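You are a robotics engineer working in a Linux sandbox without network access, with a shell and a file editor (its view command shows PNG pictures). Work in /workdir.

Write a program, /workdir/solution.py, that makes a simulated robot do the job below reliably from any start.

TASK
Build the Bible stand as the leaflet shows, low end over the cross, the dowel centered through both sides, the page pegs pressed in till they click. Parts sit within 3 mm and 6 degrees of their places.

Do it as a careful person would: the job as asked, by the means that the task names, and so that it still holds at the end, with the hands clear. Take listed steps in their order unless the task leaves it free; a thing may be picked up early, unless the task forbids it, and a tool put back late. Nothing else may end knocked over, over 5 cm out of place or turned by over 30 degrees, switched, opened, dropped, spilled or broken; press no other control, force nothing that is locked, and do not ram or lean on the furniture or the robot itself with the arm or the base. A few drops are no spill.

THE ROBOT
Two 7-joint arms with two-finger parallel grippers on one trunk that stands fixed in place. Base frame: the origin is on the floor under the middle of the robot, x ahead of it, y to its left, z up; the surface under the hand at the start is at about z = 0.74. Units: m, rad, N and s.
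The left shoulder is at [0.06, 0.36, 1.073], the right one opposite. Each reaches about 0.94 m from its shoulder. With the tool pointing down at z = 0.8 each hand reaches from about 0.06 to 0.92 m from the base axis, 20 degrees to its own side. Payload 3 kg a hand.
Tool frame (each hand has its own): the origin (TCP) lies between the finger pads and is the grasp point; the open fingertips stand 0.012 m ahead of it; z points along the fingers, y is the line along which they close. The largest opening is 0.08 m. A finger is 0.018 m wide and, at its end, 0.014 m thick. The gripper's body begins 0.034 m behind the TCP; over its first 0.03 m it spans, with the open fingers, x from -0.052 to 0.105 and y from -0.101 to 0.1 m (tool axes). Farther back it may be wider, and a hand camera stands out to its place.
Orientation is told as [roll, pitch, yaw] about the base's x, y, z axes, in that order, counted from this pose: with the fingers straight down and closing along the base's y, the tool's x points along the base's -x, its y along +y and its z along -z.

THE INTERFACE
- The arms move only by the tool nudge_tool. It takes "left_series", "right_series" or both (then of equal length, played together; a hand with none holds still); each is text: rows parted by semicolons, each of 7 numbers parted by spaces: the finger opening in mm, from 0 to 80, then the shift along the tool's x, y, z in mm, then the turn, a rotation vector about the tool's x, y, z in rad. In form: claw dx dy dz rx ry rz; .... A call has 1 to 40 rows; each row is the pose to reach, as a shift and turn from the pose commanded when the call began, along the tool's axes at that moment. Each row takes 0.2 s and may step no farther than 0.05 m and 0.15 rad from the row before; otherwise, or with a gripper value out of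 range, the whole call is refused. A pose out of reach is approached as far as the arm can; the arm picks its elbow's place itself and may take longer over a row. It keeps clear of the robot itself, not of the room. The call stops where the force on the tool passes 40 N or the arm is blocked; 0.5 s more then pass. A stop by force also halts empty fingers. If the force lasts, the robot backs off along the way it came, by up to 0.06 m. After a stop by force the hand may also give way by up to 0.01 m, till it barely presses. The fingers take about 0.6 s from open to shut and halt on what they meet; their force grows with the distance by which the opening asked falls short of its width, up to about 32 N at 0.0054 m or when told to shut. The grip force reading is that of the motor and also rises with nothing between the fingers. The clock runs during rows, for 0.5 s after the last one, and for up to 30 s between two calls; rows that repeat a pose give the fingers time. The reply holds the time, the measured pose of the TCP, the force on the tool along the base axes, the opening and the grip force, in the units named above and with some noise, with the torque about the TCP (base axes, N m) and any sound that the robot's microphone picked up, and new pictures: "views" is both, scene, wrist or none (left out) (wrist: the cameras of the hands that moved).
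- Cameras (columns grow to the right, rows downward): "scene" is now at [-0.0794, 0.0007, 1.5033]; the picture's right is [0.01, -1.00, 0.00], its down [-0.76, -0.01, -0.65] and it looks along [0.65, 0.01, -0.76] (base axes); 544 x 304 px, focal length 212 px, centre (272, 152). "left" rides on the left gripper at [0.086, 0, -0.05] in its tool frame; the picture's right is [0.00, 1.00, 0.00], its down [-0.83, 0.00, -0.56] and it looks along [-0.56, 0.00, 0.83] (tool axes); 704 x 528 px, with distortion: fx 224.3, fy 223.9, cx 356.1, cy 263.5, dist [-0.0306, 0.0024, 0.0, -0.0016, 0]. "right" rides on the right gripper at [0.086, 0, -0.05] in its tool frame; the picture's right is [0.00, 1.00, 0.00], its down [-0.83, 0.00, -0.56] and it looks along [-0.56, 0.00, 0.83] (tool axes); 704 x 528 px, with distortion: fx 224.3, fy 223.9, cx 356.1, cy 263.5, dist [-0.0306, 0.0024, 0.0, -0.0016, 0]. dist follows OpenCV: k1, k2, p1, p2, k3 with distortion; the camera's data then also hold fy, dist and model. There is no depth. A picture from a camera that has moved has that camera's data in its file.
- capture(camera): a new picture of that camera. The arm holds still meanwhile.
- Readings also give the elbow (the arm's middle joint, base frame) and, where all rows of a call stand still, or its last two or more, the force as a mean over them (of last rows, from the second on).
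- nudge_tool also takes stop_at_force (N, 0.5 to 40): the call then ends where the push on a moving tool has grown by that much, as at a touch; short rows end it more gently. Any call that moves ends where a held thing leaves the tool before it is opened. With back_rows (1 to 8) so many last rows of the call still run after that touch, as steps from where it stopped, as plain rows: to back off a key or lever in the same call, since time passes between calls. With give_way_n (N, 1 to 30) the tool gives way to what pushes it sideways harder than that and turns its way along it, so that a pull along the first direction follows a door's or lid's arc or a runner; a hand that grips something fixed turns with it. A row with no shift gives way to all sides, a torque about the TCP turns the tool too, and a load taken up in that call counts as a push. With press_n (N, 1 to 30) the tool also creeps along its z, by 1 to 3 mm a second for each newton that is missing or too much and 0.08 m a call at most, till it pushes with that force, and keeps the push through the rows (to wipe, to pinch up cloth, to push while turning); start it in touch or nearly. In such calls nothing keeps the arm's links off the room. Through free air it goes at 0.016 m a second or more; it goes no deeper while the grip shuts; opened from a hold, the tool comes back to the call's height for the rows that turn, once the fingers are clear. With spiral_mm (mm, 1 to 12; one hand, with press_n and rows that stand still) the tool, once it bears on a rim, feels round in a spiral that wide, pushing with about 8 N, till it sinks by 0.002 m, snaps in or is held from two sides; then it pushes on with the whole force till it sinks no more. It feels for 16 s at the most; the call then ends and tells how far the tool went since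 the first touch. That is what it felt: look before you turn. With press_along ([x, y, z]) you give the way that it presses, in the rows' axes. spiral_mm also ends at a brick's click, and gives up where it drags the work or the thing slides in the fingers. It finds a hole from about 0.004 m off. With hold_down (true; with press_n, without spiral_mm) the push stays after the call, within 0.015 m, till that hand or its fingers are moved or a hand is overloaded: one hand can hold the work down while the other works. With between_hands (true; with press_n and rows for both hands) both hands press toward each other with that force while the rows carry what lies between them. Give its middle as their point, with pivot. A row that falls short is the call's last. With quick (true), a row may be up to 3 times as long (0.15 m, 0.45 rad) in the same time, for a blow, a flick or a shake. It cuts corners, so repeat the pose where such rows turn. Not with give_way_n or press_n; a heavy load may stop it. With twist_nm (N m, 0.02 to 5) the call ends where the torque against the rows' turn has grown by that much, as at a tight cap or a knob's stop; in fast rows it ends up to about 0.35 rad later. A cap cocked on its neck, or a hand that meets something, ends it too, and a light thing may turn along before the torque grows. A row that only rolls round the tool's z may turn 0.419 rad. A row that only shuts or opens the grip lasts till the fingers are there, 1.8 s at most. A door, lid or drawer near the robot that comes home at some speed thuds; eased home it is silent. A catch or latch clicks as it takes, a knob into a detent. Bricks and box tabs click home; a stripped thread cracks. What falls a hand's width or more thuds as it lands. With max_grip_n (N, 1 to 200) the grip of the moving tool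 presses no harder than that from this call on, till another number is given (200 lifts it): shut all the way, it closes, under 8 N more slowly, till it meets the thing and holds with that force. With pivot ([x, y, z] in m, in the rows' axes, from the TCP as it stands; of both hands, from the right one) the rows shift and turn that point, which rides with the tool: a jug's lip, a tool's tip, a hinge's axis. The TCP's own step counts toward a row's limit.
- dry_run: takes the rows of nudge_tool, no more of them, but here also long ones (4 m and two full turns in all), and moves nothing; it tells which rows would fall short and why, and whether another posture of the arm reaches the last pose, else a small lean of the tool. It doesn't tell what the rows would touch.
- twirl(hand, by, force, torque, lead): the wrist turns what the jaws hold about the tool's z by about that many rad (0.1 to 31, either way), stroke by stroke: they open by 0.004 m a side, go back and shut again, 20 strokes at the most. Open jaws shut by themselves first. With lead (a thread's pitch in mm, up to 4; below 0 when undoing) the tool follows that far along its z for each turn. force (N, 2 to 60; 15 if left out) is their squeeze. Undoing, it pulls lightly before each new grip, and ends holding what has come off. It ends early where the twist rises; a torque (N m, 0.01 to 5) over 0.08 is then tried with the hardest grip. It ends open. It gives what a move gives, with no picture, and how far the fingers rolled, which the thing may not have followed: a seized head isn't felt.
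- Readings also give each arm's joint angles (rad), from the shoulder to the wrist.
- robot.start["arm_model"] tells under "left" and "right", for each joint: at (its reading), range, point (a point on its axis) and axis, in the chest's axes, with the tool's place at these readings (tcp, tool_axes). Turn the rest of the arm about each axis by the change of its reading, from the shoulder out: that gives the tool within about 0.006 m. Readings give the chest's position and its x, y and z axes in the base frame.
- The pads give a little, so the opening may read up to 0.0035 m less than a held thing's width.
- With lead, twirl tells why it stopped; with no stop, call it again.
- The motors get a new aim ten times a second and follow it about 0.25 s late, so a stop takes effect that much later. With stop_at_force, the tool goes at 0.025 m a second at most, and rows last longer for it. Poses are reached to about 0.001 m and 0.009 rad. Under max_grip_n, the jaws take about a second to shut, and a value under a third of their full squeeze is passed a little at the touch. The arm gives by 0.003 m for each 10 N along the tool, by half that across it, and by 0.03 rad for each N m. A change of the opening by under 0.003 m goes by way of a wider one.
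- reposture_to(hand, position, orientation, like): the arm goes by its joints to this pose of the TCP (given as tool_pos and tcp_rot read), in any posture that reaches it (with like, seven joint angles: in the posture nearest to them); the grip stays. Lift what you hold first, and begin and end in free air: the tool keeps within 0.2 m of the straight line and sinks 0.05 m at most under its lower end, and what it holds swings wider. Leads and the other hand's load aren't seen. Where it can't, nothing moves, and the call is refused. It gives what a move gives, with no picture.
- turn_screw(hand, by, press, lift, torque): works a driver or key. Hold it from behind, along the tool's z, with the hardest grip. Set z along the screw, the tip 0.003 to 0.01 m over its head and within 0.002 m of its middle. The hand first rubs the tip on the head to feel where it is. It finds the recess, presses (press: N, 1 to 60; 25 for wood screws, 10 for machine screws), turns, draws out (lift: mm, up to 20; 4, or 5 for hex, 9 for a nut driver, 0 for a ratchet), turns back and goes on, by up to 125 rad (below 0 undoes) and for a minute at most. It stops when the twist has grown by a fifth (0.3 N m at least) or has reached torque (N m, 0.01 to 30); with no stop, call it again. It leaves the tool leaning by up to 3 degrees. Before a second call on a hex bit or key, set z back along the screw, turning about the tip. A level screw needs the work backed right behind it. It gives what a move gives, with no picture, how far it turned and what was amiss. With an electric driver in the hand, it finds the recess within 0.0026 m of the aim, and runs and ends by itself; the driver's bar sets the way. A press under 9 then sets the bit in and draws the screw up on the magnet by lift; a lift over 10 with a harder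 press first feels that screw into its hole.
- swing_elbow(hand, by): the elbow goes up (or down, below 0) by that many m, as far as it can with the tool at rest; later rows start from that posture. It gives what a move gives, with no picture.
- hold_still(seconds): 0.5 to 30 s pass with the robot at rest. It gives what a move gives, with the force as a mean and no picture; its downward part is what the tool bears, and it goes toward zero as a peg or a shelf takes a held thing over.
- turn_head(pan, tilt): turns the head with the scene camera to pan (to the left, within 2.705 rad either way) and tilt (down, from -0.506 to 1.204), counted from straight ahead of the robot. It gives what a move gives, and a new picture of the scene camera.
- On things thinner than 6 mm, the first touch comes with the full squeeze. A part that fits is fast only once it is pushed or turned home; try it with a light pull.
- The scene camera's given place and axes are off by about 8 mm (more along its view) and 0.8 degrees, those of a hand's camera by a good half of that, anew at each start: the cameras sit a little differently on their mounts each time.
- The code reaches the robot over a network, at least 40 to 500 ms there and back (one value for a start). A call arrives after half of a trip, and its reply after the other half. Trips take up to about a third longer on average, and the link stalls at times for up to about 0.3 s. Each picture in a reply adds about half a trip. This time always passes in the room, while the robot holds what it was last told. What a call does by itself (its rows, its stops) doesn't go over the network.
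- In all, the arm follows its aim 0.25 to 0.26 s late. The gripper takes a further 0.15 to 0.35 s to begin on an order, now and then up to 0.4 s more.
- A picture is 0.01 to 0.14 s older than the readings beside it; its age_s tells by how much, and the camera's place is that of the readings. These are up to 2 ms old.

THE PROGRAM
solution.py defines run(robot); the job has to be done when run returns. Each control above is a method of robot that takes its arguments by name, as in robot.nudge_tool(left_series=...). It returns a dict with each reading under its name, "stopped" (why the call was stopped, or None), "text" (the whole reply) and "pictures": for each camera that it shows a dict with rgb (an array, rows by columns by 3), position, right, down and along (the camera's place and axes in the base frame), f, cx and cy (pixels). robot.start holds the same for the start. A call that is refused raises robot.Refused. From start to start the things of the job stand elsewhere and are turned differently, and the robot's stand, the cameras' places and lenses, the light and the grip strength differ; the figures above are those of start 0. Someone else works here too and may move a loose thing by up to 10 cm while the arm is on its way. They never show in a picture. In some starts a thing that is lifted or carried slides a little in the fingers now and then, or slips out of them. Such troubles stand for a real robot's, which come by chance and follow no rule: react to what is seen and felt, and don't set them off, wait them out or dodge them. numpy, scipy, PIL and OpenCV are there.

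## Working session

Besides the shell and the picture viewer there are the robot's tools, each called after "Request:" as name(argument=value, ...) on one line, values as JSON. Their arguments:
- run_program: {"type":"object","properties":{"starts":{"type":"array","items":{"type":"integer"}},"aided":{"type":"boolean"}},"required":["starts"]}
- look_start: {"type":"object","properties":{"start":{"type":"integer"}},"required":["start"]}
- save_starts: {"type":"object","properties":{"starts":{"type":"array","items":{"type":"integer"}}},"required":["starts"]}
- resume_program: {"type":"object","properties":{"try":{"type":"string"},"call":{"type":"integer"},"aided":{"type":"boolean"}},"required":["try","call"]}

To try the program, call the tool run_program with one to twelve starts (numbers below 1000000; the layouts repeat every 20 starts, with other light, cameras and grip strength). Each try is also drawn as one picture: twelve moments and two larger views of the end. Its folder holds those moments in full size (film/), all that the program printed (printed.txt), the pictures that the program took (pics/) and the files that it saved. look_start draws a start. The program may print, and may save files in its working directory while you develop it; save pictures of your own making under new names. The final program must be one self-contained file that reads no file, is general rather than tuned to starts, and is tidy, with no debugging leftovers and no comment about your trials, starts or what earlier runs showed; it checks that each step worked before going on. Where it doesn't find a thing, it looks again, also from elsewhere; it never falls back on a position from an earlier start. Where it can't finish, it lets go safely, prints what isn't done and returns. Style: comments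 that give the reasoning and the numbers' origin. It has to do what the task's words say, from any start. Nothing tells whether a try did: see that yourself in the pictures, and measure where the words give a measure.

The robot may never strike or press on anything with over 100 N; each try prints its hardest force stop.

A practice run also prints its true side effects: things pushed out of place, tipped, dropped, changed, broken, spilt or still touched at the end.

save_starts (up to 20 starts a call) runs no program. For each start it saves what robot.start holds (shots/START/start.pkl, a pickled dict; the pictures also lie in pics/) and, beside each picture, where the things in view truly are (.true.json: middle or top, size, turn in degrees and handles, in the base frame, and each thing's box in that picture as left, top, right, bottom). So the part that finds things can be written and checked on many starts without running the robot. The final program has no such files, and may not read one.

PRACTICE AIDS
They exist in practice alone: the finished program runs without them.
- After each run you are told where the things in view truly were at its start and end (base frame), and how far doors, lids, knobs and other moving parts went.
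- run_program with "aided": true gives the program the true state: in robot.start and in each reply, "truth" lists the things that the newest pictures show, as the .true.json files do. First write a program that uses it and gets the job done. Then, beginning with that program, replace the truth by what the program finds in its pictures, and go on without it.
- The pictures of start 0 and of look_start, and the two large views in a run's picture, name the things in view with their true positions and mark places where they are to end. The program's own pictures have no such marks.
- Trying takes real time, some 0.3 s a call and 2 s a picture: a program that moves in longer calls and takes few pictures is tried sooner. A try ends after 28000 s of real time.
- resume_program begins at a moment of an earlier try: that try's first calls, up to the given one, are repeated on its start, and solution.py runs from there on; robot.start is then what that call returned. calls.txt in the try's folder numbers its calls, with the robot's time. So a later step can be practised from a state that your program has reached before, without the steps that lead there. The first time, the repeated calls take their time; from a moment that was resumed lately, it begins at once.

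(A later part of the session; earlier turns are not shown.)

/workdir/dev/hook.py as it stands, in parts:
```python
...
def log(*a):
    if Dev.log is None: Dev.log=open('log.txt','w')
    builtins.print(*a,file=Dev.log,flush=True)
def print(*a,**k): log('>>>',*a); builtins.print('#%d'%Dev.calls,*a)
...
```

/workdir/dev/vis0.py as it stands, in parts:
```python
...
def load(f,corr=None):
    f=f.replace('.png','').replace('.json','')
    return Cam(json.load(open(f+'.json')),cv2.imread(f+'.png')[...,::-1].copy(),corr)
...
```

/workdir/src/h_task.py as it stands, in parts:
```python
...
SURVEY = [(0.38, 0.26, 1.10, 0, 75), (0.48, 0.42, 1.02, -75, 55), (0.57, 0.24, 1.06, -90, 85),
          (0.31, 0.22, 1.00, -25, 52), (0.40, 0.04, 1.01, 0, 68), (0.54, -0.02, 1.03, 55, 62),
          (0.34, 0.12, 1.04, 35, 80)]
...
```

```bash
cd /workdir; cat > dev/tr.sh <<'EOF'
#!/bin/bash
# tr.sh rundir [lines before] [width]
grep -v "truth err" $1/log.txt | sed 's/ *| *stops so far: [0-9]*, the hardest at [0-9]* N//; s/stops so far: [0-9]*, the hardest at [0-9]* N *|* *//; s/ (1 is at the shoulder)//; s/approached as far as the arm can: //; s/; the commanded pose is now the measured one//; s/ (the readings are from after the stop)//' | grep -v " \(nud\|dry\|rep\) *$" | grep -B${2:-7} ">>> \(At\|SURVEY\)" | cut -c1-${3:-200}
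EOF
for s in 9 10 13 15; do echo "=========== $s"; dev/tr.sh runs/019_start$s 14 190 | head -70; done
```

```text
=========== 9
  locate #396 peg+0 v[112, 113] sup 0.62/0.62 n 101 x [ 0.83 -0.42  0.05] [-0.01  0.02  0.01] seat [-134.    103.4   -79.83] [  0.76   0.29 -18.13]
    settle #399 calls=3 miss [0.37 0.35 0.03] [-0.7   3.95 -1.57]
    slide #400 left asked [ -0.36   0.08 -30.03] went [  0.1   0.2 -30.1] stop False F [-0.03 -0.19 -0.11] w 27.9
    settle #400 calls=0 miss [ 0.46  0.12 -0.07] [-0.7   3.95 -1.57]
    fingers #401 left 0 w 11.0 F [0.   0.12 0.09]
    slide #402 left asked [ 0.  0. 30.] went [-0.8 -0.1 29.9] stop False F [-0.14  0.05 -0.21] w 11.0
    carried #404 left at 0.80
  locate #407 plinth+8 v[114, 115] sup 0.68/0.68 n 1833 x [0.23 0.18 0.  ] [-0.    0.    0.06] at [516.89  -7.7  762.  ] [-0.    0.   -3.32]
  locate #407 peg+0 v[114, 115] sup 0.65/0.66/0.65 n 63 x [ 0.19 -0.16  0.19] [ 0.03  0.25 -0.  ] seat [-0.43 -0.49 34.81] [-0.12  0.29 -0.4 ]
    settle #410 calls=3 miss [ 0.22  0.24 -0.3 ] [ 0.43 -2.6  -0.97]
      #411 t=845.8 nud stopped in row 6 (left hand): touch
    slide #411 left asked [ -0.   -0.  -15.7] went [-0.1 -0.7 -4.8] stop True F [-0.8  1.  -0.8] w 11.0
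  locate #413 plinth+8 v[116, 117] sup 0.66/0.66 n 1726 x [-0.18 -0.23  0.  ] [-0.   -0.   -0.03] at [516.7   -7.92 762.  ] [-0.    0.   -3.36]
  locate #413 peg+0 v[116, 117] FAILED ['0.44', '0.46', '0.53']
>>> At the left peg: the peg is not where it was.
--
  locate #452 peg+0 v[132, 133] sup 0.56/0.56 n 97 x [-0.12  0.23  0.06] [ 0.    0.   -0.01] seat [-0.42 -0.15  7.15] [-1.61 -1.61 -9.71]
    settle #452 calls=0 miss [ 0.29 -0.04 -1.13] [-4.13 -2.82  1.87]
    slide #453 left asked [  0.34  -0.98 -28.84] went [  0.4  -1.1 -28.3] stop False F [ 0.25 -0.05 -0.05] w 27.8
    settle #457 calls=4 miss [ 0.16 -0.62 -0.36] [-4.13 -4.82  1.92]
    fingers #458 left 0 w 10.7 F [ 0.05 -0.11  0.28]
    slide #459 left asked [ 0.  0. 30.] went [ 0.  -0.4 30.6] stop False F [-0.37  0.15 -0.07] w 10.7
    carried #461 left at 0.89
  locate #464 plinth+8 v[134, 135] sup 0.67/0.67 n 1918 x [-0.28  0.14 -0.  ] [ 0.   -0.   -0.01] at [516.13  -7.84 762.  ] [ 0.   -0.   -3.44]
  locate #464 peg+0 v[134, 135] sup 0.62/0.66/0.67 n 63 x [ 0.34 -0.18  0.03] [0.03 0.08 0.  ] seat [-0.14  0.48 33.65] [-0.12  0.11  0.29]
    settle #466 calls=2 miss [ 0.16 -0.23  0.25] [ 2.55  1.32 -3.09]
      #467 t=964.8 nud stopped in row 5 (left hand): touch
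    slide #467 left asked [ -0.    -0.   -16.25] went [ 0.2  0.2 -4.9] stop True F [ 0.1 -0.6 -0.3] w 10.7
  locate #469 plinth+8 v[136, 137] sup 0.69/0.69 n 1658 x [ 0.24 -0.02 -0.  ] [ 0.   -0.   -0.06] at [516.37  -7.88 762.  ] [ 0.  -0.  -3.5]
  locate #469 peg+0 v[136, 137] FAILED ['0.44', '0.54', '0.53']
>>> At the left peg: the peg is not where it was.
=========== 10
  locate #163 plinth+2 v[51, 52, 53] sup 0.54/0.54 n 1654 x [0.08 2.11 0.  ] [0.   0.   0.68] at [632.71   7.62 762.  ] [ 0.   -0.    6.38]
  locate #163 dowel+0 v[51, 52, 53] sup 0.76/0.77/0.73 n 213 x [ 0.41 -0.25  0.21] [0.03 1.86 0.15] seat [   1.44    1.34 -157.17] [ 1.05  1.82 -0.08]
    settle #169 calls=6 miss [ 0.67 -0.94  0.32] [-2.63  0.92 -1.49]
    slide #170 right asked [-1.31 10.94  0.  ] went [-0.9  8.3  0.1] stop False F [ 0.43 -1.14  0.02] w 8.2
  locate #175 plinth+2 v[54, 55, 56] sup 0.51/0.51 n 1656 x [-0.24  2.07  0.  ] [-0.   -0.    0.24] at [632.24   9.65 762.  ] [ 0.   -0.    6.62]
  locate #175 dowel+0 v[54, 55, 56] sup 0.82/0.82/0.79 n 220 x [ 0.19  0.17 -0.03] [-0.03  0.39 -0.06] seat [   0.17   -0.55 -157.02] [-0.04  0.46  0.18]
    settle #179 calls=4 miss [ 0.33 -0.69 -0.64] [-3.14 -0.76  1.  ]
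    slide #180 right asked [-1.3  10.65  0.  ] went [-0.9 10.3  0.5] stop False F [-0.33 -0.03 -0.02] w 8.2
  locate #185 plinth+2 v[57, 58, 59] sup 0.54/0.54 n 1545 x [ 0.18 -0.51  0.  ] [-0.   -0.   -0.17] at [632.47   9.16 762.  ] [ 0.   -0.    6.45]
  locate #185 dowel+0 v[57, 58, 59] sup 0.81/0.81/0.69 n 209 x [ 0.03  0.15 -0.4 ] [-0.02 -0.    0.03] seat [  -0.05   -0.5  -151.75] [-0.09 -0.08  0.2 ]
    slide #186 right asked [-7.12 59.58  0.  ] went [-6.9 59.3  0. ] stop False F [ 0.28  0.13 -0.1 ] w 8.2
  locate #191 plinth+2 v[60, 61, 62] sup 0.57/0.57 n 1505 x [-0.01 -0.15  0.  ] [ 0.   -0.    0.15] at [632.48   9.02 762.  ] [ 0.  -0.   6.6]
  locate #191 dowel+0 v[60, 61, 62] sup 0.75/0.75/0.76 n 201 x [ 0.    0.02 -0.21] [-0.    0.1   0.07] seat [ -0.1   -0.69 -91.91] [0.15 0.05 0.2 ]
    slide #192 right asked [-5.54 45.58  0.  ] went [-6.4 45.9 -0.1] stop False F [-0.05 -0.41 -0.42] w 8.2
>>> At the dowel: the dowel does not go into its hole.
=========== 13
    fingers #266 left 0 w 8.4 F [-0.04 -0.04  0.05]
    slide #267 left asked [ 0.  0. 30.] went [ 0.2 -0.2 29.8] stop False F [ 0.01  0.04 -0.19] w 8.4
    carried #269 left at 0.94
      #270 t=426.8 nud right hand out of reach, row 4 (row 4: the arm would meet the other arm; short by 0.024 m and 0.087 rad)
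  locate #272 plinth+4 v[86, 87] sup 0.72/0.72 n 1408 x [ 0.08 -0.6   0.  ] [ 0.    0.   -0.05] at [489.24   5.94 762.  ] [0.   0.   0.68]
  locate #272 rail+0 v[86, 87] sup 0.76/0.76/0.75 n 75 x [ 1.08 -0.1   0.04] [ 0.08  0.54 -0.05] seat [ 1.02 -0.8  59.32] [ 0.34 -0.34 -0.09]
    settle #276 calls=4 miss [-0.36  0.31 -0.09] [-1.49 -1.07  2.62]
    slide #277 left asked [ -0.    -0.   -13.91] went [  0.   -0.4 -13.8] stop False F [-0.54 -0.5  -0.34] w 8.4
    settle #282 calls=5 miss [-0.36  0.01 -1.19] [-1.49 -1.07  2.62]
      #283 t=444.8 nud stopped in row 19 (left hand): touch
    slide #283 left asked [ -0.    -0.   -26.11] went [  0.7  -0.8 -22.3] stop True F [0.5 0.2 0.9] w 8.4
      #284 t=445.8 nud right hand out of reach, row 2 (row 2: the arm would meet the other arm; short by 0.011 m and 0.035 rad)
  locate #286 plinth+4 v[88, 89] sup 0.56/0.56 n 707 x [ 0.18 -0.18  0.  ] [ 0.    0.   -0.16] at [489.42   5.76 762.  ] [0.   0.   0.52]
  locate #286 rail+0 v[88, 89] FAILED ['0.30', '0.31', '0.28']
>>> At the middle rail: the rail is not where it was.
=========== 15
    fingers #53 right 19 w 18.6 F [0.   0.4  0.12]
  locate #56 plinth+0 v[21, 22] sup 0.76/0.76 n 591 x [ 0.02  0.46 -0.  ] [-0.    0.    0.11] at [490.84  32.39 762.  ] [-0.    0.   -3.56]
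  locate #56 side+0 v[21, 22] sup 0.67 n 593 x [ 0.23 -0.33  0.59] [-0.05 -0.2   0.02] seat [ 0.23 -0.33  0.59] [-0.05 -0.2   0.02]
== left side  (call 56, t=125) wall 286 cpu 43
  pick 0.1s right side tcp [ 464.84 -160.22  825.14] ypr [ -5.51 -31.07   0.05] held at [ 8.   0.  66.4] cost 0.0 open 18 crowd 0.0
  locate #61 side+0 v[23] sup 0.67/0.67 n 220 x [-0.34 -0.07 -0.14] [0.   0.   0.28] seat [ -22.24 -258.63   -3.4 ] [ 0.04 -0.06 -1.64]
  locate #63 side+0 v[23, 24] sup 0.65/0.66 n 449 x [0.27 0.18 0.04] [ 0.03 -0.01  0.01] seat [ -21.98 -258.41   -3.36] [ 0.07 -0.07 -1.64]
    settle #64 calls=1 miss [-0.64  0.11  0.06] [-0.28 -0.75  0.41]
    slide #65 right asked [ 16.06  -1.48 -25.75] went [ 15.5  -1.2 -25.4] stop False F [ 0.24 -0.27 -0.29] w 18.6
    settle #70 calls=5 miss [ 0.54 -0.22  0.25] [-0.28 -0.75  0.41]
    fingers #71 right 0 w 8.8 F [-0.07 -0.05 -0.12]
    slide #72 right asked [ 0.  0. 30.] went [-0.5  1.5 30.1] stop False F [-0.03 -0.12 -0.54] w 8.8
    carried #74 right at 0.98
      #75 t=164.6 nud stopped in row 14 (right hand): the held thing left the tool
>>> At the left side: the left arm was stopped: stopped in row 14 (right hand): the held thing left the tool.
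>>> put_down
>>> At the left side: the side slipped out of the fingers.
--
      #265 t=502.5 dry right hand would fall short: row 12, 13, 14, 15, 16, 17, 18, 19, 20, 21, 22, 23, 24, 25, 26, 27 (row 12: the arm would meet the robot's body; short by 0.003 m and 0.01
      #266 t=502.5 dry right hand would fall short: row 12, 13, 14, 15, 16, 17, 18, 19, 20, 21, 22, 23, 24, 25, 26, 27, 28 (row 12: joint 3, 7 at its end; short by 0.011 m and 0.035 rad; ano
      #267 t=502.5 dry left hand would fall short: row 15, 16, 17, 18 (row 15: joint 2, 4 at its end; short by 0.011 m and 0.052 rad; another posture of the arm reaches the last pose)
      #268 t=502.5 dry right hand would fall short: row 15, 16, 17, 18, 19, 20, 21, 22, 23, 24, 25, 26, 27, 28 (row 15: the arm would meet the robot's body; short by 0.018 m and 0.07 rad; an
      #269 t=502.5 dry right hand would fall short: row 13, 14, 15, 16, 17, 18, 19, 20, 21, 22, 23, 24, 25, 26, 27, 28, 29 (row 13: the arm would meet the robot's body; short by 0.011 m and 
  pick 130.0s right rail tcp [277.6  -62.94 765.76] ypr [-90.66  29.88   0.1 ] held at [85.  0. -4.] cost 11.2 open 19 crowd 0.0
  locate #272 rail+0 v[85] sup 0.97/0.97 n 115 x [-0.54  0.36  0.08] [ 0.02 -0.   -0.06] seat [  23.02 -232.57  -83.21] [ 0.09 -0.1   2.41]
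  locate #274 rail+0 v[85, 86] sup 0.87/0.87 n 211 x [ 0.23 -0.11  0.08] [ 0.02 -0.01  0.03] seat [  23.12 -232.34  -83.13] [ 0.1  -0.09  2.45]
    settle #275 calls=1 miss [-0.21 -0.15  0.13] [ 0.29  4.9  -0.61]
    slide #276 right asked [  0.44  15.11 -26.13] went [  0.3  14.3 -25.9] stop False F [ 0.12  0.15 -0.25] w 19.5
    settle #281 calls=5 miss [0.06 0.59 0.13] [ 0.29  4.9  -0.61]
    fingers #282 right 0 w 8.6 F [-0.02  0.14 -0.06]
    slide #283 right asked [ 0.  0. 30.] went [ 0.2 -1.2 30.8] stop False F [ 0.09 -0.25 -0.01] w 8.6
      #285 t=568.8 nud stopped in row 6 (right hand): the held thing left the tool
>>> At the middle rail: the rail slipped out of the fingers.
```

```bash
cd /workdir; for s in 16 17 18 19; do echo "=========== $s"; dev/tr.sh runs/019_start$s 14 190 | head -70; done
```

```text
=========== 16
      #304 t=511.9 nud left hand out of reach, row 4 (row 4: the arm would meet the other arm; short by 0.005 m and 0.0 rad)
    slide #304 left asked [ -0.  -0. -22.] went [ 0.1 -0.1 -1. ] stop False F [0.4 0.4 0.9] w 8.6
  locate #306 plinth+4 v[87, 88] sup 0.61/0.62 n 1180 x [-0.09  0.17  0.  ] [ 0.  -0.   0.1] at [536.47  61.62 762.  ] [ 0.   -0.    6.71]
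  locate #306 rail+0 v[87, 88] sup 0.79/0.79/0.79 n 180 x [0.29 0.13 0.12] [-0.07 -0.12  0.05] seat [ 0.05 -0.61 16.78] [ 0.25  0.11 -0.42]
    settle #314 calls=8 miss [-0.51 -0.31 -0.17] [-3.79 -0.02 -2.76]
      #315 t=523.6 nud left hand out of reach, row 5 (row 5: the arm would meet the other arm; short by 0.003 m and 0.0 rad)
    slide #315 left asked [ -0.    -0.   -23.11] went [ 0.8  0.  -2.7] stop False F [0.2 0.8 0.4] w 8.6
  locate #317 plinth+4 v[89, 90] sup 0.65/0.65 n 1162 x [0.23 0.11 0.  ] [ 0.   0.  -0.1] at [536.69  61.75 762.  ] [ 0.   -0.    6.61]
  locate #317 rail+0 v[89, 90] sup 0.80/0.80/0.80 n 181 x [ 0.06 -0.05 -0.22] [-0.05 -0.01 -0.05] seat [ 1.41 -0.18 16.63] [ 0.31 -0.01  0.26]
    settle #321 calls=4 miss [-0.03  0.27 -0.6 ] [-4.38 -0.1   2.93]
      #322 t=531.1 nud left hand out of reach, row 6 (row 6: the arm would meet the other arm; short by 0.004 m and 0.0 rad)
    slide #322 left asked [ -0.    -0.   -22.53] went [ 0.1  1.  -4.7] stop False F [-0.3  0.9  0.3] w 8.6
  locate #324 plinth+4 v[91, 92] sup 0.66/0.66 n 1172 x [-0.11  0.29  0.  ] [-0.    0.    0.05] at [536.54  62.02 762.  ] [ 0.   -0.    6.66]
  locate #324 rail+0 v[91, 92] sup 0.84/0.84/0.84 n 157 x [-0.04 -0.06  0.14] [ 0.02  0.02 -0.16] seat [-1.98 -0.15 13.72] [ 0.22  0.01 -0.05]
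>>> At the middle rail: the middle rail does not go in.
=========== 17
  locate #253 plinth+2 v[89, 90, 91] sup 0.74/0.74 n 995 x [ 0.03 -0.01 -0.  ] [ 0.  0. -0.] at [542.01  -4.28 762.  ] [ 0.    0.   -1.57]
  locate #253 dowel+0 v[89, 90, 91] sup 0.75/0.76/0.77 n 119 x [ 0.01 -0.01  0.11] [ 0.   -0.11  0.01] seat [ -0.22   0.2  -12.33] [-0.12 -0.14  0.03]
      #254 t=342.0 nud stops so far: 7 | stopped in row 2 (left hand): the arm was blocked (arm near the other arm)
    slide #254 right asked [ 0.29 12.33  0.  ] went [-0.1  0.6  0. ] stop True F [-0.3 -0.6  0.4] w 8.7
      #255 t=342.8 nud left hand out of reach, row 1 (row 1: the arm would meet the other arm; short by 0.017 m and 0.105 rad) | stops so far: 7
  locate #258 plinth+2 v[92, 93, 94] sup 0.75/0.75 n 995 x [0.01 0.03 0.  ] [ 0.    0.   -0.02] at [542.02  -4.25 762.  ] [ 0.    0.   -1.59]
  locate #258 dowel+0 v[92, 93, 94] sup 0.76/0.76/0.77 n 107 x [ 0.11 -0.11 -0.01] [ 0.01 -0.08 -0.06] seat [ -0.26   0.22 -11.86] [-0.2  -0.23  0.03]
      #259 t=344.9 nud stops so far: 8 | stopped in row 2 (left hand): the arm was blocked (arm near the other arm)
    slide #259 right asked [ 0.29 11.85  0.  ] went [0.1 0.5 0.1] stop True F [ 0.5  0.1 -0.4] w 8.6
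      #260 t=345.7 nud left hand out of reach, row 1 (row 1: the arm would meet the other arm; short by 0.017 m and 0.105 rad) | stops so far: 8
  locate #263 plinth+2 v[95, 96, 97] sup 0.75/0.75 n 995 x [-0.    0.01  0.  ] [0.   0.   0.02] at [542.02  -4.24 762.  ] [ 0.    0.   -1.57]
  locate #263 dowel+0 v[95, 96, 97] sup 0.77/0.77/0.77 n 107 x [ 0.   -0.03  0.14] [ 0.   -0.02  0.09] seat [ -0.2    0.09 -11.37] [-0.09 -0.24  0.02]
      #264 t=347.5 nud stops so far: 9 | stopped in row 1 (left hand): the arm was blocked (arm near the other arm)
    slide #264 right asked [ 0.27 11.36  0.  ] went [0.1 0.  0.1] stop True F [-1.1 -0.5 -0.5] w 8.6
>>> At the dowel: the dowel does not go into its hole.
--
      #277 t=373.3 nud stops so far: 9
      #279 t=376.1 nud stops so far: 9
      #281 t=378.4 nud stops so far: 9
      #283 t=381.4 nud stops so far: 9
      #284 t=383.6 nud stops so far: 9
      #286 t=387.2 nud stops so far: 9
      #288 t=389.7 nud stops so far: 9
      #290 t=393.5 nud stops so far: 9
      #292 t=395.8 nud stops so far: 9
      #294 t=398.7 nud stops so far: 9
      #296 t=401.0 nud stops so far: 9
      #298 t=404.1 nud stops so far: 9
  review [('plinth', '0.79', True), ('side', '0.66', True), ('side', '0.65', True)]
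  find_all v98-111 16s missing {}
>>> SURVEY ERROR 6.7
--
      #559 t=722.2 nud left hand out of reach, row 1 (row 1: the arm would meet the other arm; short by 0.007 m and 0.0 rad) | stops so far: 9
      #560 t=723.0 nud left hand out of reach, row 1 (row 1: the arm would meet the other arm; short by 0.006 m and 0.0 rad) | stops so far: 9
      #561 t=723.7 nud left hand out of reach, row 1 (row 1: the arm would meet the other arm; short by 0.006 m and 0.0 rad) | stops so far: 9
      #562 t=724.5 nud left hand out of reach, row 1 (row 1: the arm would meet the other arm; short by 0.006 m and 0.0 rad) | stops so far: 9
      #563 t=725.2 nud left hand out of reach, row 1 (row 1: the arm would meet the other arm; short by 0.007 m and 0.0 rad) | stops so far: 9
      #564 t=726.0 nud left hand out of reach, row 1 (row 1: the arm would meet the other arm; short by 0.006 m and 0.0 rad) | stops so far: 9
      #565 t=726.7 nud left hand out of reach, row 1 (row 1: the arm would meet the other arm; short by 0.006 m and 0.0 rad) | stops so far: 9
      #566 t=727.5 nud left hand out of reach, row 1 (row 1: the arm would meet the other arm; short by 0.006 m and 0.0 rad) | stops so far: 9
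      #567 t=728.3 nud left hand out of reach, row 1 (row 1: the arm would meet the other arm; short by 0.007 m and 0.0 rad) | stops so far: 9
    settle #567 calls=14 miss [-0.46 -1.59 25.55] [ 0.52  1.33 -2.14]
      #568 t=729.4 nud left hand out of reach, row 2 (row 2: the arm would meet the other arm; short by 0.003 m and 0.0 rad) | stops so far: 9
    slide #568 left asked [ -0.    -0.   -52.85] went [0. 0. 0.] stop False F [-1.  -0.7  0. ] w 8.3
  locate #570 plinth+4 v[146, 147] sup 0.70/0.70 n 1286 x [-0.03  0.04 -0.  ] [0.   0.   0.01] at [541.77  -4.16 762.  ] [ 0.    0.   -1.56]
  locate #570 rail+0 v[146, 147] sup 0.68/0.69/0.69 n 260 x [ 0.   -0.   -0.01] [-0.01  0.05 -0.01] seat [ 0.62 -0.42 48.78] [ 0.05 -0.13  0.11]
>>> At the middle rail: the middle rail does not go in.
--
  locate #634 rail+0 v[166, 167] sup 0.81/0.80/0.81 n 156 x [-0.1   0.   -0.43] [-0.08  0.36 -0.06] seat [ 0.47 -0.02 -0.35] [ 0.16 -0.34  0.15]
      #635 t=872.1 nud stops so far: 9
    fingers #635 left 18 w 18.7 F [-0.06  0.11  0.  ]
      #636 t=874.1 nud stops so far: 9
  locate #638 plinth+4 v[168, 169] sup 0.68/0.68 n 1221 x [-0.01  0.34  0.  ] [0.   0.   0.12] at [542.06  -4.21 762.  ] [ 0.    0.   -1.44]
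  locate #638 rail+0 v[168, 169] sup 0.79 n 289 x [ 0.02 -0.01 -0.22] [ 0.02 -0.08  0.13] seat [ 0.02 -0.01 -0.22] [ 0.02 -0.08  0.13]
== top rail  (call 638, t=874) wall 1603 cpu 172
      #639 t=879.1 nud stops so far: 9
      #640 t=882.8 nud stops so far: 9
  pick 9.3s left rail tcp [355.59 264.67 768.9 ] ypr [ 42.97 -15.01   1.53] held at [-8.  0. -1.] cost 4.0 open 19 crowd 0.0
      #642 t=895.7 nud stops so far: 9
  locate #643 rail+0 v[170] sup 0.96/0.96 n 112 x [-0.33 -0.13 -0.05] [-0.01  0.01  0.  ] seat [-269.22 -246.54 -105.78] [  1.48  -0.   134.88]
      #644 t=897.2 nud left hand out of reach, row 2 (row 2: joint 7 at its end; short by 0.029 m and 0.0 rad) | stops so far: 9
      #645 t=898.2 nud left hand out of reach, row 1 (row 1: joint 7 at its end; short by 0.028 m and 0.0 rad) | stops so far: 9
>>> At the top rail: the left arm does not reach where it should.
=========== 18
    fingers #95 right 19 w 19.0 F [ 0.16 -0.11 -0.06]
  locate #98 plinth+1 v[31, 32] sup 0.67/0.67 n 663 x [ 0.01 -0.4   0.  ] [-0.    0.    0.02] at [ 490.61 -130.66  762.  ] [-0.    0.    3.58]
  locate #98 side+0 v[31, 32] sup 0.69 n 431 x [-0.41 -0.13  0.12] [-0.17 -0.15 -0.07] seat [-0.41 -0.13  0.12] [-0.17 -0.15 -0.07]
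== dowel  (call 98, t=169) wall 355 cpu 36
  pick 23.7s right dowel tcp [304.44 -35.02 766.44] ypr [-85.37 -20.01  -7.3 ] held at [ -9.58   0.   -83.93] cost 10.0 open 22 crowd 0.0
  locate #103 dowel+0 v[33] sup 0.74/0.74 n 135 x [ 0.12  1.33 -0.08] [-0.   -0.   -0.07] seat [ -7.94 222.15  24.87] [-178.4    -0.03   18.86]
  locate #105 dowel+0 v[33, 34] sup 0.72/0.72 n 265 x [ 0.02  0.06 -0.02] [0.01 0.   0.05] seat [ -7.92 222.13  24.92] [-178.45   -0.03   18.86]
    settle #105 calls=0 miss [0.1  0.28 0.58] [ 1.17 -1.69  1.68]
    slide #106 right asked [ -3.08 -10.73 -28.55] went [ -2.2  -9.9 -29. ] stop False F [0.16 0.4  0.03] w 21.9
    settle #107 calls=1 miss [-0.42 -0.07 -0.25] [ 1.17 -1.69  1.68]
    fingers #108 right 0 w 8.2 F [ 0.12  0.18 -0.07]
    slide #109 right asked [ 0.  0. 30.] went [-0.1  0.2 30.3] stop False F [-0.19 -0.35  0.15] w 8.2
      #110 t=215.3 dry right hand would fall short: row 16, 17, 18, 19, 20, 21, 22 (row 16: joint 2, 7 at its end; short by 0.008 m and 1.571 rad; another posture of the arm reaches the last
>>> hand_over
>>> At the dowel: the dowel cannot be set in as it is held.
--
  locate #322 rail+0 v[104] sup 0.90/0.90 n 120 x [-0.09  0.18  0.06] [ 0.01 -0.01  0.05] seat [-209.99  -27.47  -78.  ] [ 0.38 -0.01 94.93]
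      #323 t=527.4 nud stops so far: 3
  locate #324 rail+0 v[104, 105] sup 0.89/0.89 n 232 x [0.06 0.02 0.  ] [ 0.01  0.02 -0.01] seat [-210.01  -27.4   -77.99] [ 0.39  0.02 94.92]
      #325 t=528.7 nud stops so far: 3
      #326 t=529.6 nud stops so far: 3
    settle #326 calls=2 miss [ 0.46  0.08 -0.35] [1.86 4.72 3.09]
      #327 t=532.2 nud stops so far: 3
    slide #327 right asked [ -0.5    0.13 -29.65] went [ -0.1   0.4 -29.6] stop False F [-0.17  0.25 -0.08] w 18.2
    settle #327 calls=0 miss [0.4  0.27 0.05] [1.86 4.72 3.09]
      #328 t=534.0 nud stops so far: 3
    fingers #328 right 0 w 8.2 F [-0.19 -0.21 -0.08]
      #329 t=536.2 nud stops so far: 3
    slide #329 right asked [ 0.  0. 30.] went [ 0.1 -0.6 30. ] stop False F [ 0.22 -0.02  0.  ] w 8.2
      #331 t=538.7 nud heard: thud | stops so far: 3 | stopped in row 8 (right hand): the held thing left the tool
>>> At the middle rail: the rail slipped out of the fingers.
=========== 19
      #378 t=879.5 nud stopped in row 9 (left hand): touch
    slide #378 left asked [ -0.    -0.   -13.27] went [ 0.9 -0.3 -2.6] stop True F [ 1.1  0.7 -1.5] w 11.3
      #379 t=882.9 nud heard: snap | stopped in row 13 (left hand): touch
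    slide #379 left asked [ -0.    -0.   -12.47] went [-0.7  0.  -3.8] stop True F [1.5 0.9 0.5] w 11.3
    fingers #380 left 21 w 21.4 F [ 0.23 -0.16  0.05]
  locate #383 plinth+7 v[111, 112] sup 0.67/0.67 n 2094 x [-0.68 -0.21  0.  ] [ 0.   -0.   -0.16] at [585.9   79.94 762.  ] [-0.   -0.    0.74]
  locate #383 peg+0 v[111, 112] sup 0.70 n 80 x [-0.26  0.44  0.14] [-0.16  0.1   0.  ] seat [-0.26  0.44  0.14] [-0.16  0.1  -0.  ]
== left peg  (call 383, t=887) wall 1600 cpu 230
  pick 4.0s right peg tcp [637.21 -50.79 769.65] ypr [104.08 -29.21  -1.62] held at [-2.    0.   19.46] cost 7.5 open 28 crowd 21.7
  locate #388 peg+0 v[113] sup 0.65/0.66 n 55 x [ 0.97 -0.28 -0.01] [-0.    0.01 -0.  ] seat [ 109.1  -169.71  -79.64] [ -1.41   0.78 102.77]
  locate #390 peg+0 v[113, 114] sup 0.66/0.67 n 113 x [-0.07 -0.22 -0.03] [0.   0.01 0.  ] seat [ 109.02 -169.93  -79.66] [ -1.4    0.78 102.77]
    settle #392 calls=2 miss [-0.05  0.19  0.01] [ 1.68 -2.15 -0.54]
      #393 t=917.6 nud stopped in row 6 (right hand): touch
    slide #393 right asked [ -2.69  14.21 -26.18] went [ -2.1   7.3 -14.1] stop True F [-0.1 -0.4  0.3] w 27.7
>>> At the left peg: the fingers do not get to the peg.
```

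```bash
cd /workdir; ls runs/019_start16 | grep -v "^v_" | head -30; sed -n 300,304p runs/019_start16/calls.txt | cut -c1-300; python3 -c "
import pickle,glob
f=glob.glob('shots/0/start.pkl')[0]
d=pickle.load(open(f,'rb'))
print(d.keys())
import json
print(json.dumps(d['arm_model'],indent=0)[:3000].replace('\n',' '))
"
```

```text
calls.txt
film
film.png
log.txt
pics
printed.txt
solution.py
state_0002.pkl
state_0032.pkl
state_0070.pkl
state_0106.pkl
state_0220.pkl
state_0260.pkl
state_0332.pkl
state_0362.pkl
state_0403.pkl
state_0447.pkl
state_0477.pkl
state_0521.pkl
state_0562.pkl
300 507.1 s capture
301 507.3 s capture
302 509.4 s nudge_tool
303 510.5 s nudge_tool
304 511.9 s nudge_tool
dict_keys(['stopped', 'text', 't', 'left_tool_pos', 'left_tcp_rot', 'left_wrist_force', 'left_ft_torque', 'left_gripper_width', 'left_gripper_force', 'left_joint angles', 'left_elbow', 'right_tool_pos', 'right_tcp_rot', 'right_wrist_force', 'right_ft_torque', 'right_gripper_width', 'right_gripper_force', 'right_joint angles', 'right_elbow', 'chest position', 'chest axes', 'head pan, tilt', 'pictures', 'arm_model'])
{ "left": { "at": [ 0.20438, -0.26058, 0.14818, 2.39564, 0.04503, 1.00391, 0.32393 ], "range": [ [ -2.86234, 2.86234 ], [ -1.72788, 1.72788 ], [ -2.86234, 2.86234 ], [ 0.10472, 3.03687 ], [ -2.86234, 2.86234 ], [ -0.57596, 3.12414 ], [ -3.64774, 2.07694 ] ], "point": [ [ 0.06, 0.36, 0.0 ], [ 0.06, 0.36, 0.0 ], [ -0.0197, 0.3765, 0.3053 ], [ 0.055, 0.3486, 0.3264 ], [ 0.403, 0.228, 0.1897 ], [ 0.403, 0.228, 0.1897 ], [ 0.4864, 0.2001, 0.0828 ] ], "axis": [ [ 0.0, 0.0, -1.0 ], [ 0.203, 0.9792, 0.0 ], [ 0.2522, -0.0523, -0.9663 ], [ 0.3404, 0.9395, 0.038 ], [ -0.8, 0.2681, 0.5368 ], [ 0.3178, 0.9482, 0.0 ], [ -0.0001, 0.0, 1.0 ] ], "slides": [ false, false, false, false, false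, false, false ], "tcp": [ 0.4865, 0.2001, -0.0172 ], "tool_axes": [ [ -1.0, -0.0005, -0.0001 ], [ -0.0005, 1.0, 0.0 ], [ 0.0001, 0.0, -1.0 ] ] }, "right": { "at": [ 0.20036, -0.09652, 0.09338, 2.22355, 0.01065, 1.01439, 0.28746 ], "range": [ [ -2.86234, 2.86234 ], [ -1.72788, 1.72788 ], [ -2.86234, 2.86234 ], [ 0.10472, 3.03687 ], [ -2.86234, 2.86234 ], [ -0.57596, 3.12414 ], [ -3.64774, 2.07694 ] ], "point": [ [ 0.06, -0.36, 0.0 ], [ 0.06, -0.36, 0.0 ], [ 0.0302, -0.3661, 0.3145 ], [ 0.1087, -0.3422, 0.3224 ], [ 0.4629, -0.2365, 0.1896 ], [ 0.4629, -0.2365, 0.1896 ], [ 0.5473, -0.2115, 0.0826 ] ], "axis": [ [ 0.0, 0.0, 1.0 ], [ -0.199, 0.98, 0.0 ], [ -0.0945, -0.0192, 0.9953 ], [ -0.2891, 0.9572, -0.009 ], [ 0.8142, 0.241, -0.5283 ], [ -0.2838, 0.9589, 0.0 ], [ -0.0001, 0.0, -1.0 ] ], "slides": [ false, false, false, false, false, false, false ], "tcp": [ 0.5473, -0.2115, -0.0174 ], "tool_axes": [ [ -1.0, -0.0004, 0.0001 ], [ -0.0004, 1.0, 0.0 ], [ -0.0001, 0.0, -1.0 ] ] } }
```

```bash
cd /workdir; cat dev/dv.py dev/sv.py; grep -c . runs/019_start*/log.txt
```

```text
import sys,glob,pickle,json
sys.path.insert(0,'/workdir/dev')
from vis0 import save,mont,rectify
for f in sorted(glob.glob('/workdir/src/[a-y]_*.py')): exec(compile(open(f).read(),f,'exec'))
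np.set_printoptions(suppress=True,linewidth=200,precision=2)
M0={'left':twist(np.array([3.4,-4.3,-5.9,-0.6,-1.3,7.3])*1e-3),'right':twist(np.array([0.6,-1.1,-6.7,-9.2,0.6,0.0])*1e-3)}
def toolT(st,h): return pose(st[h+'_tool_pos'],Rotation.from_euler('xyz',st[h+'_tcp_rot']).as_matrix())@DOWN
def givenT(d):
    u,_,vt=np.linalg.svd(np.array([d['right'],d['down'],d['along']]).T); return pose(d['position'],u@vt)
def oldsnaps(run,mode='given'):
    out=[]
    for f in sorted(glob.glob(run+'/snap_*.pkl')):
        r=pickle.load(open(f,'rb')); (h,d),=r['pictures'].items(); st=r['state']
        bl=np.concatenate([placed(np.delete(hand_blocks(st[k+'_gripper_width']*1000),[3,4] if k==h else [],0),toolT(st,k)) for k in ('left','right')])
        v=View(d,givenT(d),np.eye(4),bl); v.st=st; v.hand=h; v.off=v.nominal[:3,3]-(toolT(st,h)@LENS)[:3,3]; v.tag=f[-20:]
        out.append(v)
    for v in out:
        v.nominal=shift(*-np.mean([u.off for u in out if u.hand==v.hand],0))@v.nominal; v.eye=v.nominal@M0[v.hand]
    return out
def draw(fit,sc=3,pad=25,only=None):
    ims={}; k=0; box={}
    for s in fit.sights:
        n=len(s.uv); v=s.view
        if id(v) not in ims: ims[id(v)]=cv2.resize((255*(np.clip(v.image,0,255)/255)**.75).astype(np.uint8),None,fx=sc,fy=sc,interpolation=cv2.INTER_CUBIC); box[id(v)]=[]
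        im=ims[id(v)]; box[id(v)]+=list(s.uv)
        for uv,w in zip(s.uv,fit.weight[k:k+n] if hasattr(fit,'weight') else np.zeros(n)):
            cv2.circle(im,tuple(np.rint(((uv+.5)*sc-.5)*16).astype(int)),20,(0,255,0) if w>.4 else (255,0,255),-1,cv2.LINE_AA,4)
        k+=n
    out=[]
    for i,im in ims.items():
        if not box[i]: continue
        b=np.array(box[i]); lo=np.maximum(b.min(0)-pad,0).astype(int)*sc; hi=(b.max(0)+pad).astype(int)*sc
        out.append(im[lo[1]:hi[1],lo[0]:hi[0]][::-1,::-1])
    return out
def label_offsets(f,shape=None,bysign=False,minw=3):
    rows={}; k=0
    for s in f.sights:
        n=len(s.uv)
        if shape is None or s.shape is shape:
            M=inv(s.eye(f.x))@s.place(f.x); uv=s.view.pixels(apply(M,s.point))
            J=np.array([((s.view.pixels(apply(M,s.point+1e-4*e))-uv)*s.normal).sum(1)*10 for e in np.eye(3)]).T
            q=f.quality[k:k+n]*np.exp(-.5*(f.place[k:k+n]/1.5)**2); i=q.argmax(1); r=np.arange(n)
            for l,j,m,w,p in zip(s.label,J,f.place[k:k+n][r,i],q[r,i],s.point):
                rows.setdefault(str(l)+(('+' if p[1]>0 else '-') if bysign else ''),[]).append((j,m,w,p))
        k+=n
    for l,v in rows.items():
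        J=np.array([a[0] for a in v]); m=np.array([a[1] for a in v]); w0=w=np.array([a[2] for a in v])
        if w.sum()<minw: continue
        for _ in range(5):
            H=(J.T*w)@J+np.eye(3)*1.0; d=np.linalg.solve(H,J.T@(w*m)); w=w0*np.exp(-.5*((m-J@d)/.7)**2)
        print('  %-12s n=%4d w=%.2f at'%(l,len(v),w0.mean()),np.mean([a[3] for a in v],0)*1e3,'off',d,'sd',np.sqrt(np.diag(np.linalg.inv(H))))
def loadv(f,mount=None):
    d=pickle.load(open(f,'rb')); rgb=cv2.imdecode(d['png'],1)
    v=View(dict(rgb=rgb,f=d['focal'][0],fy=d['focal'][1],cx=d['centre'][0]+.5,cy=d['centre'][1]+.5,dist=d['dist']),d['nominal'],inv(d['nominal'])@d['eye'] if mount is None else mount[d['hand']],d['blockers'])
    v.d=d; v.hand=d['hand']; v.n=int(f[-7:-4]); return v
def rundir(r): return r if '/' in str(r) else glob.glob('/workdir/runs/%03d_*'%int(r))[0]
def views(run,ids=None,mount=None):
    run=rundir(run)
    return [loadv(f,mount) for f in (sorted(glob.glob(run+'/v_*.pkl')) if ids is None else [run+'/v_%03d.pkl'%i for i in ids])]
SH={s.name:s for s in (PLINTH,SIDE,RAIL,LEDGE,DOWEL,PEG)}
def vparts(v):
    out=[]
    for n,T,m,h in v.d['parts']:
        p=Part(SH[n],T); p.seat={s.name:s for s in SEATS}.get(m); p.held=h; out.append(p)
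    return out
def bright(rgb,g=.7): return (255*(rgb/255.)**g).astype(np.uint8)
def overlay(v,parts=None,sc=2):
    im=cv2.resize(bright(v.rgb),None,fx=sc,fy=sc,interpolation=cv2.INTER_CUBIC); parts=vparts(v) if parts is None else parts
    for p in parts:
        s=Sight(v,p.shape,lambda x:p.pose,np.concatenate([np.zeros((0,6,4))]+[q.blocks() for q in parts if q is not p])); s.measure(np.zeros(1),2)
        for uv in s.uv: cv2.circle(im,tuple(np.rint(((uv+.5)*sc-.5)*16).astype(int)),12,(0,255,255),-1,cv2.LINE_AA,4)
    return im[::-1,::-1]
def rect(v,T,xr,yr,s=12,grid=5,g=.5):
    xs=np.arange(xr[0]*s,xr[1]*s)/s; ys=np.arange(yr[1]*s,yr[0]*s,-1)/s
    P=apply(T,np.stack(np.broadcast_arrays(xs[None,:],ys[:,None],0),-1)*MM)
    im=bright(cv2.remap(v.rgb,v.project(P).astype(np.float32),None,cv2.INTER_CUBIC),g); ov=im.copy()
    for x in range(int(np.ceil(xr[0]/grid))*grid,int(xr[1]),grid):
        X_=int((x-xr[0])*s); cv2.line(ov,(X_,0),(X_,im.shape[0]),(0,255,255),1); [cv2.putText(k,str(x),(X_+2,12),0,0.4,(255,0,0),1) for k in (im,ov)]
    for y in range(int(np.ceil(yr[0]/grid))*grid,int(yr[1]),grid):
        Y_=int((yr[1]-y)*s); cv2.line(ov,(0,Y_),(im.shape[1],Y_),(0,255,255),1); [cv2.putText(k,str(y),(2,Y_-2),0,0.4,(255,0,0),1) for k in (im,ov)]
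    return cv2.addWeighted(im,.75,ov,.25,0)
def crop(v,x0,y0,x1,y1,sc,ov=False):
    im=overlay(v,sc=sc) if ov else cv2.resize(bright(v.rgb,.6)[::-1,::-1],None,fx=sc,fy=sc,interpolation=cv2.INTER_CUBIC)
    return im[int(y0*sc):int(y1*sc),int(x0*sc):int(x1*sc)]

def vworld(v):
    w=World(); w.parts=vparts(v); return w
def survey(run):
    """first 14 views with the refined mounts, and the parts as first found"""
    run=rundir(run); d=[d for d in (pickle.load(open(f,'rb')) for f in sorted(glob.glob(run+'/state_*.pkl'))) if d['parts']][0]
    V=views(run,range(1,15),{h:a['mount'] for h,a in d['arms'].items()})
    w=World(); w.parts=[Part(SH[n],T) for n,T,s,h in d['parts']]
    return V,w
RUNS=['/workdir/runs/011_start0']+['/workdir/runs/012_start%d'%i for i in range(1,13)]
def label_image(v,parts,step=2):
    uv=np.stack(np.meshgrid(np.arange(0,704,step),np.arange(0,528,step)),-1); rays=v.rays(uv)@v.eye[:3,:3].T; e=v.eye[:3,3]
    depth=np.full(len(rays),9.); lab=np.full(len(rays),-1)
    for i,p in enumerate(parts):
        B=p.blocks(); start=(B[...,:3]@e+B[...,3]+.0012)[...,None]; rate=B[...,:3]@rays.T; cut=-start/np.where(abs(rate)<1e-12,1e-12,rate)
        en=np.where(rate<0,cut,0).max(1); le=np.where(rate>=0,cut,9).min(1); d=np.where(en<le,en,9).min(0)
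        lab[d<depth]=i; depth=np.minimum(d,depth)
    z=e[2]+depth*rays[:,2]
    return lab.reshape(uv.shape[:2]),z.reshape(uv.shape[:2])
def rawsurvey(run):
    run=rundir(run); f='/tmp/cal_%s.pkl'%run.split('/')[-1]; V,w=survey(run)
    try: M=pickle.load(open(f,'rb'))
    except Exception:
        M={h:calibrate([v for v in V if v.hand==h]) for h in ('left','right')}; pickle.dump(M,open(f,'wb'))
    for v in V: v.ref=v.eye; v.eye=v.nominal@M[v.hand]
    return V,w
def perr(part,w):
    from scipy.spatial import cKDTree
    shape=part.shape; P=apply(part.pose,shape.points); c=[p for p in w.parts if p.shape is shape]
    if len(shape.rings):
        A=lambda T:apply(T,[[0,0,shape.points[:,2].min()],[0,0,shape.points[:,2].max()]])
        return 1e3*min(np.linalg.norm(A(part.pose)-a,axis=1).max() for p in c for a in ([A(p.pose),A(p.pose)[::-1]] if shape is DOWEL else [A(p.pose)]))
    return 1e3*min(np.linalg.norm(P-apply(p.pose@F,shape.points),axis=1).max() for p in c for F in ([np.eye(4),turn(Z,np.pi)] if shape in (RAIL,LEDGE) else [np.eye(4)]))
# sv.py run id,id,... [cols] [scale] [o]
from dv import *
a=sys.argv; V=views(a[1],[int(i) for i in a[2].split(',')]); cols=int(a[3]) if len(a)>3 else 3; sc=float(a[4]) if len(a)>4 else 1
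mont([overlay(v,sc=sc) for v in V],cols,'/workdir/dev/a.png') if len(a)>5 else mont([bright(v.rgb)[::-1,::-1] for v in V],cols,'/workdir/dev/a.png',sc)
runs/019_start10/log.txt:299
runs/019_start11/log.txt:264
runs/019_start12/log.txt:284
runs/019_start13/log.txt:296
runs/019_start14/log.txt:396
runs/019_start15/log.txt:319
runs/019_start16/log.txt:329
runs/019_start17/log.txt:863
runs/019_start18/log.txt:555
runs/019_start19/log.txt:288
runs/019_start8/log.txt:317
runs/019_start9/log.txt:342
```

```bash
cd /workdir/dev; python3 sv.py /workdir/runs/019_start14 109,110,153 3 1 o; ls /workdir/runs/019_start14/film
```

```text
00_0s.png
01_24s.png
02_87s.png
03_113s.png
04_144s.png
05_227s.png
06_292s.png
07_406s.png
08_513s.png
09_647s.png
10_916s.png
11_1010s.png
```

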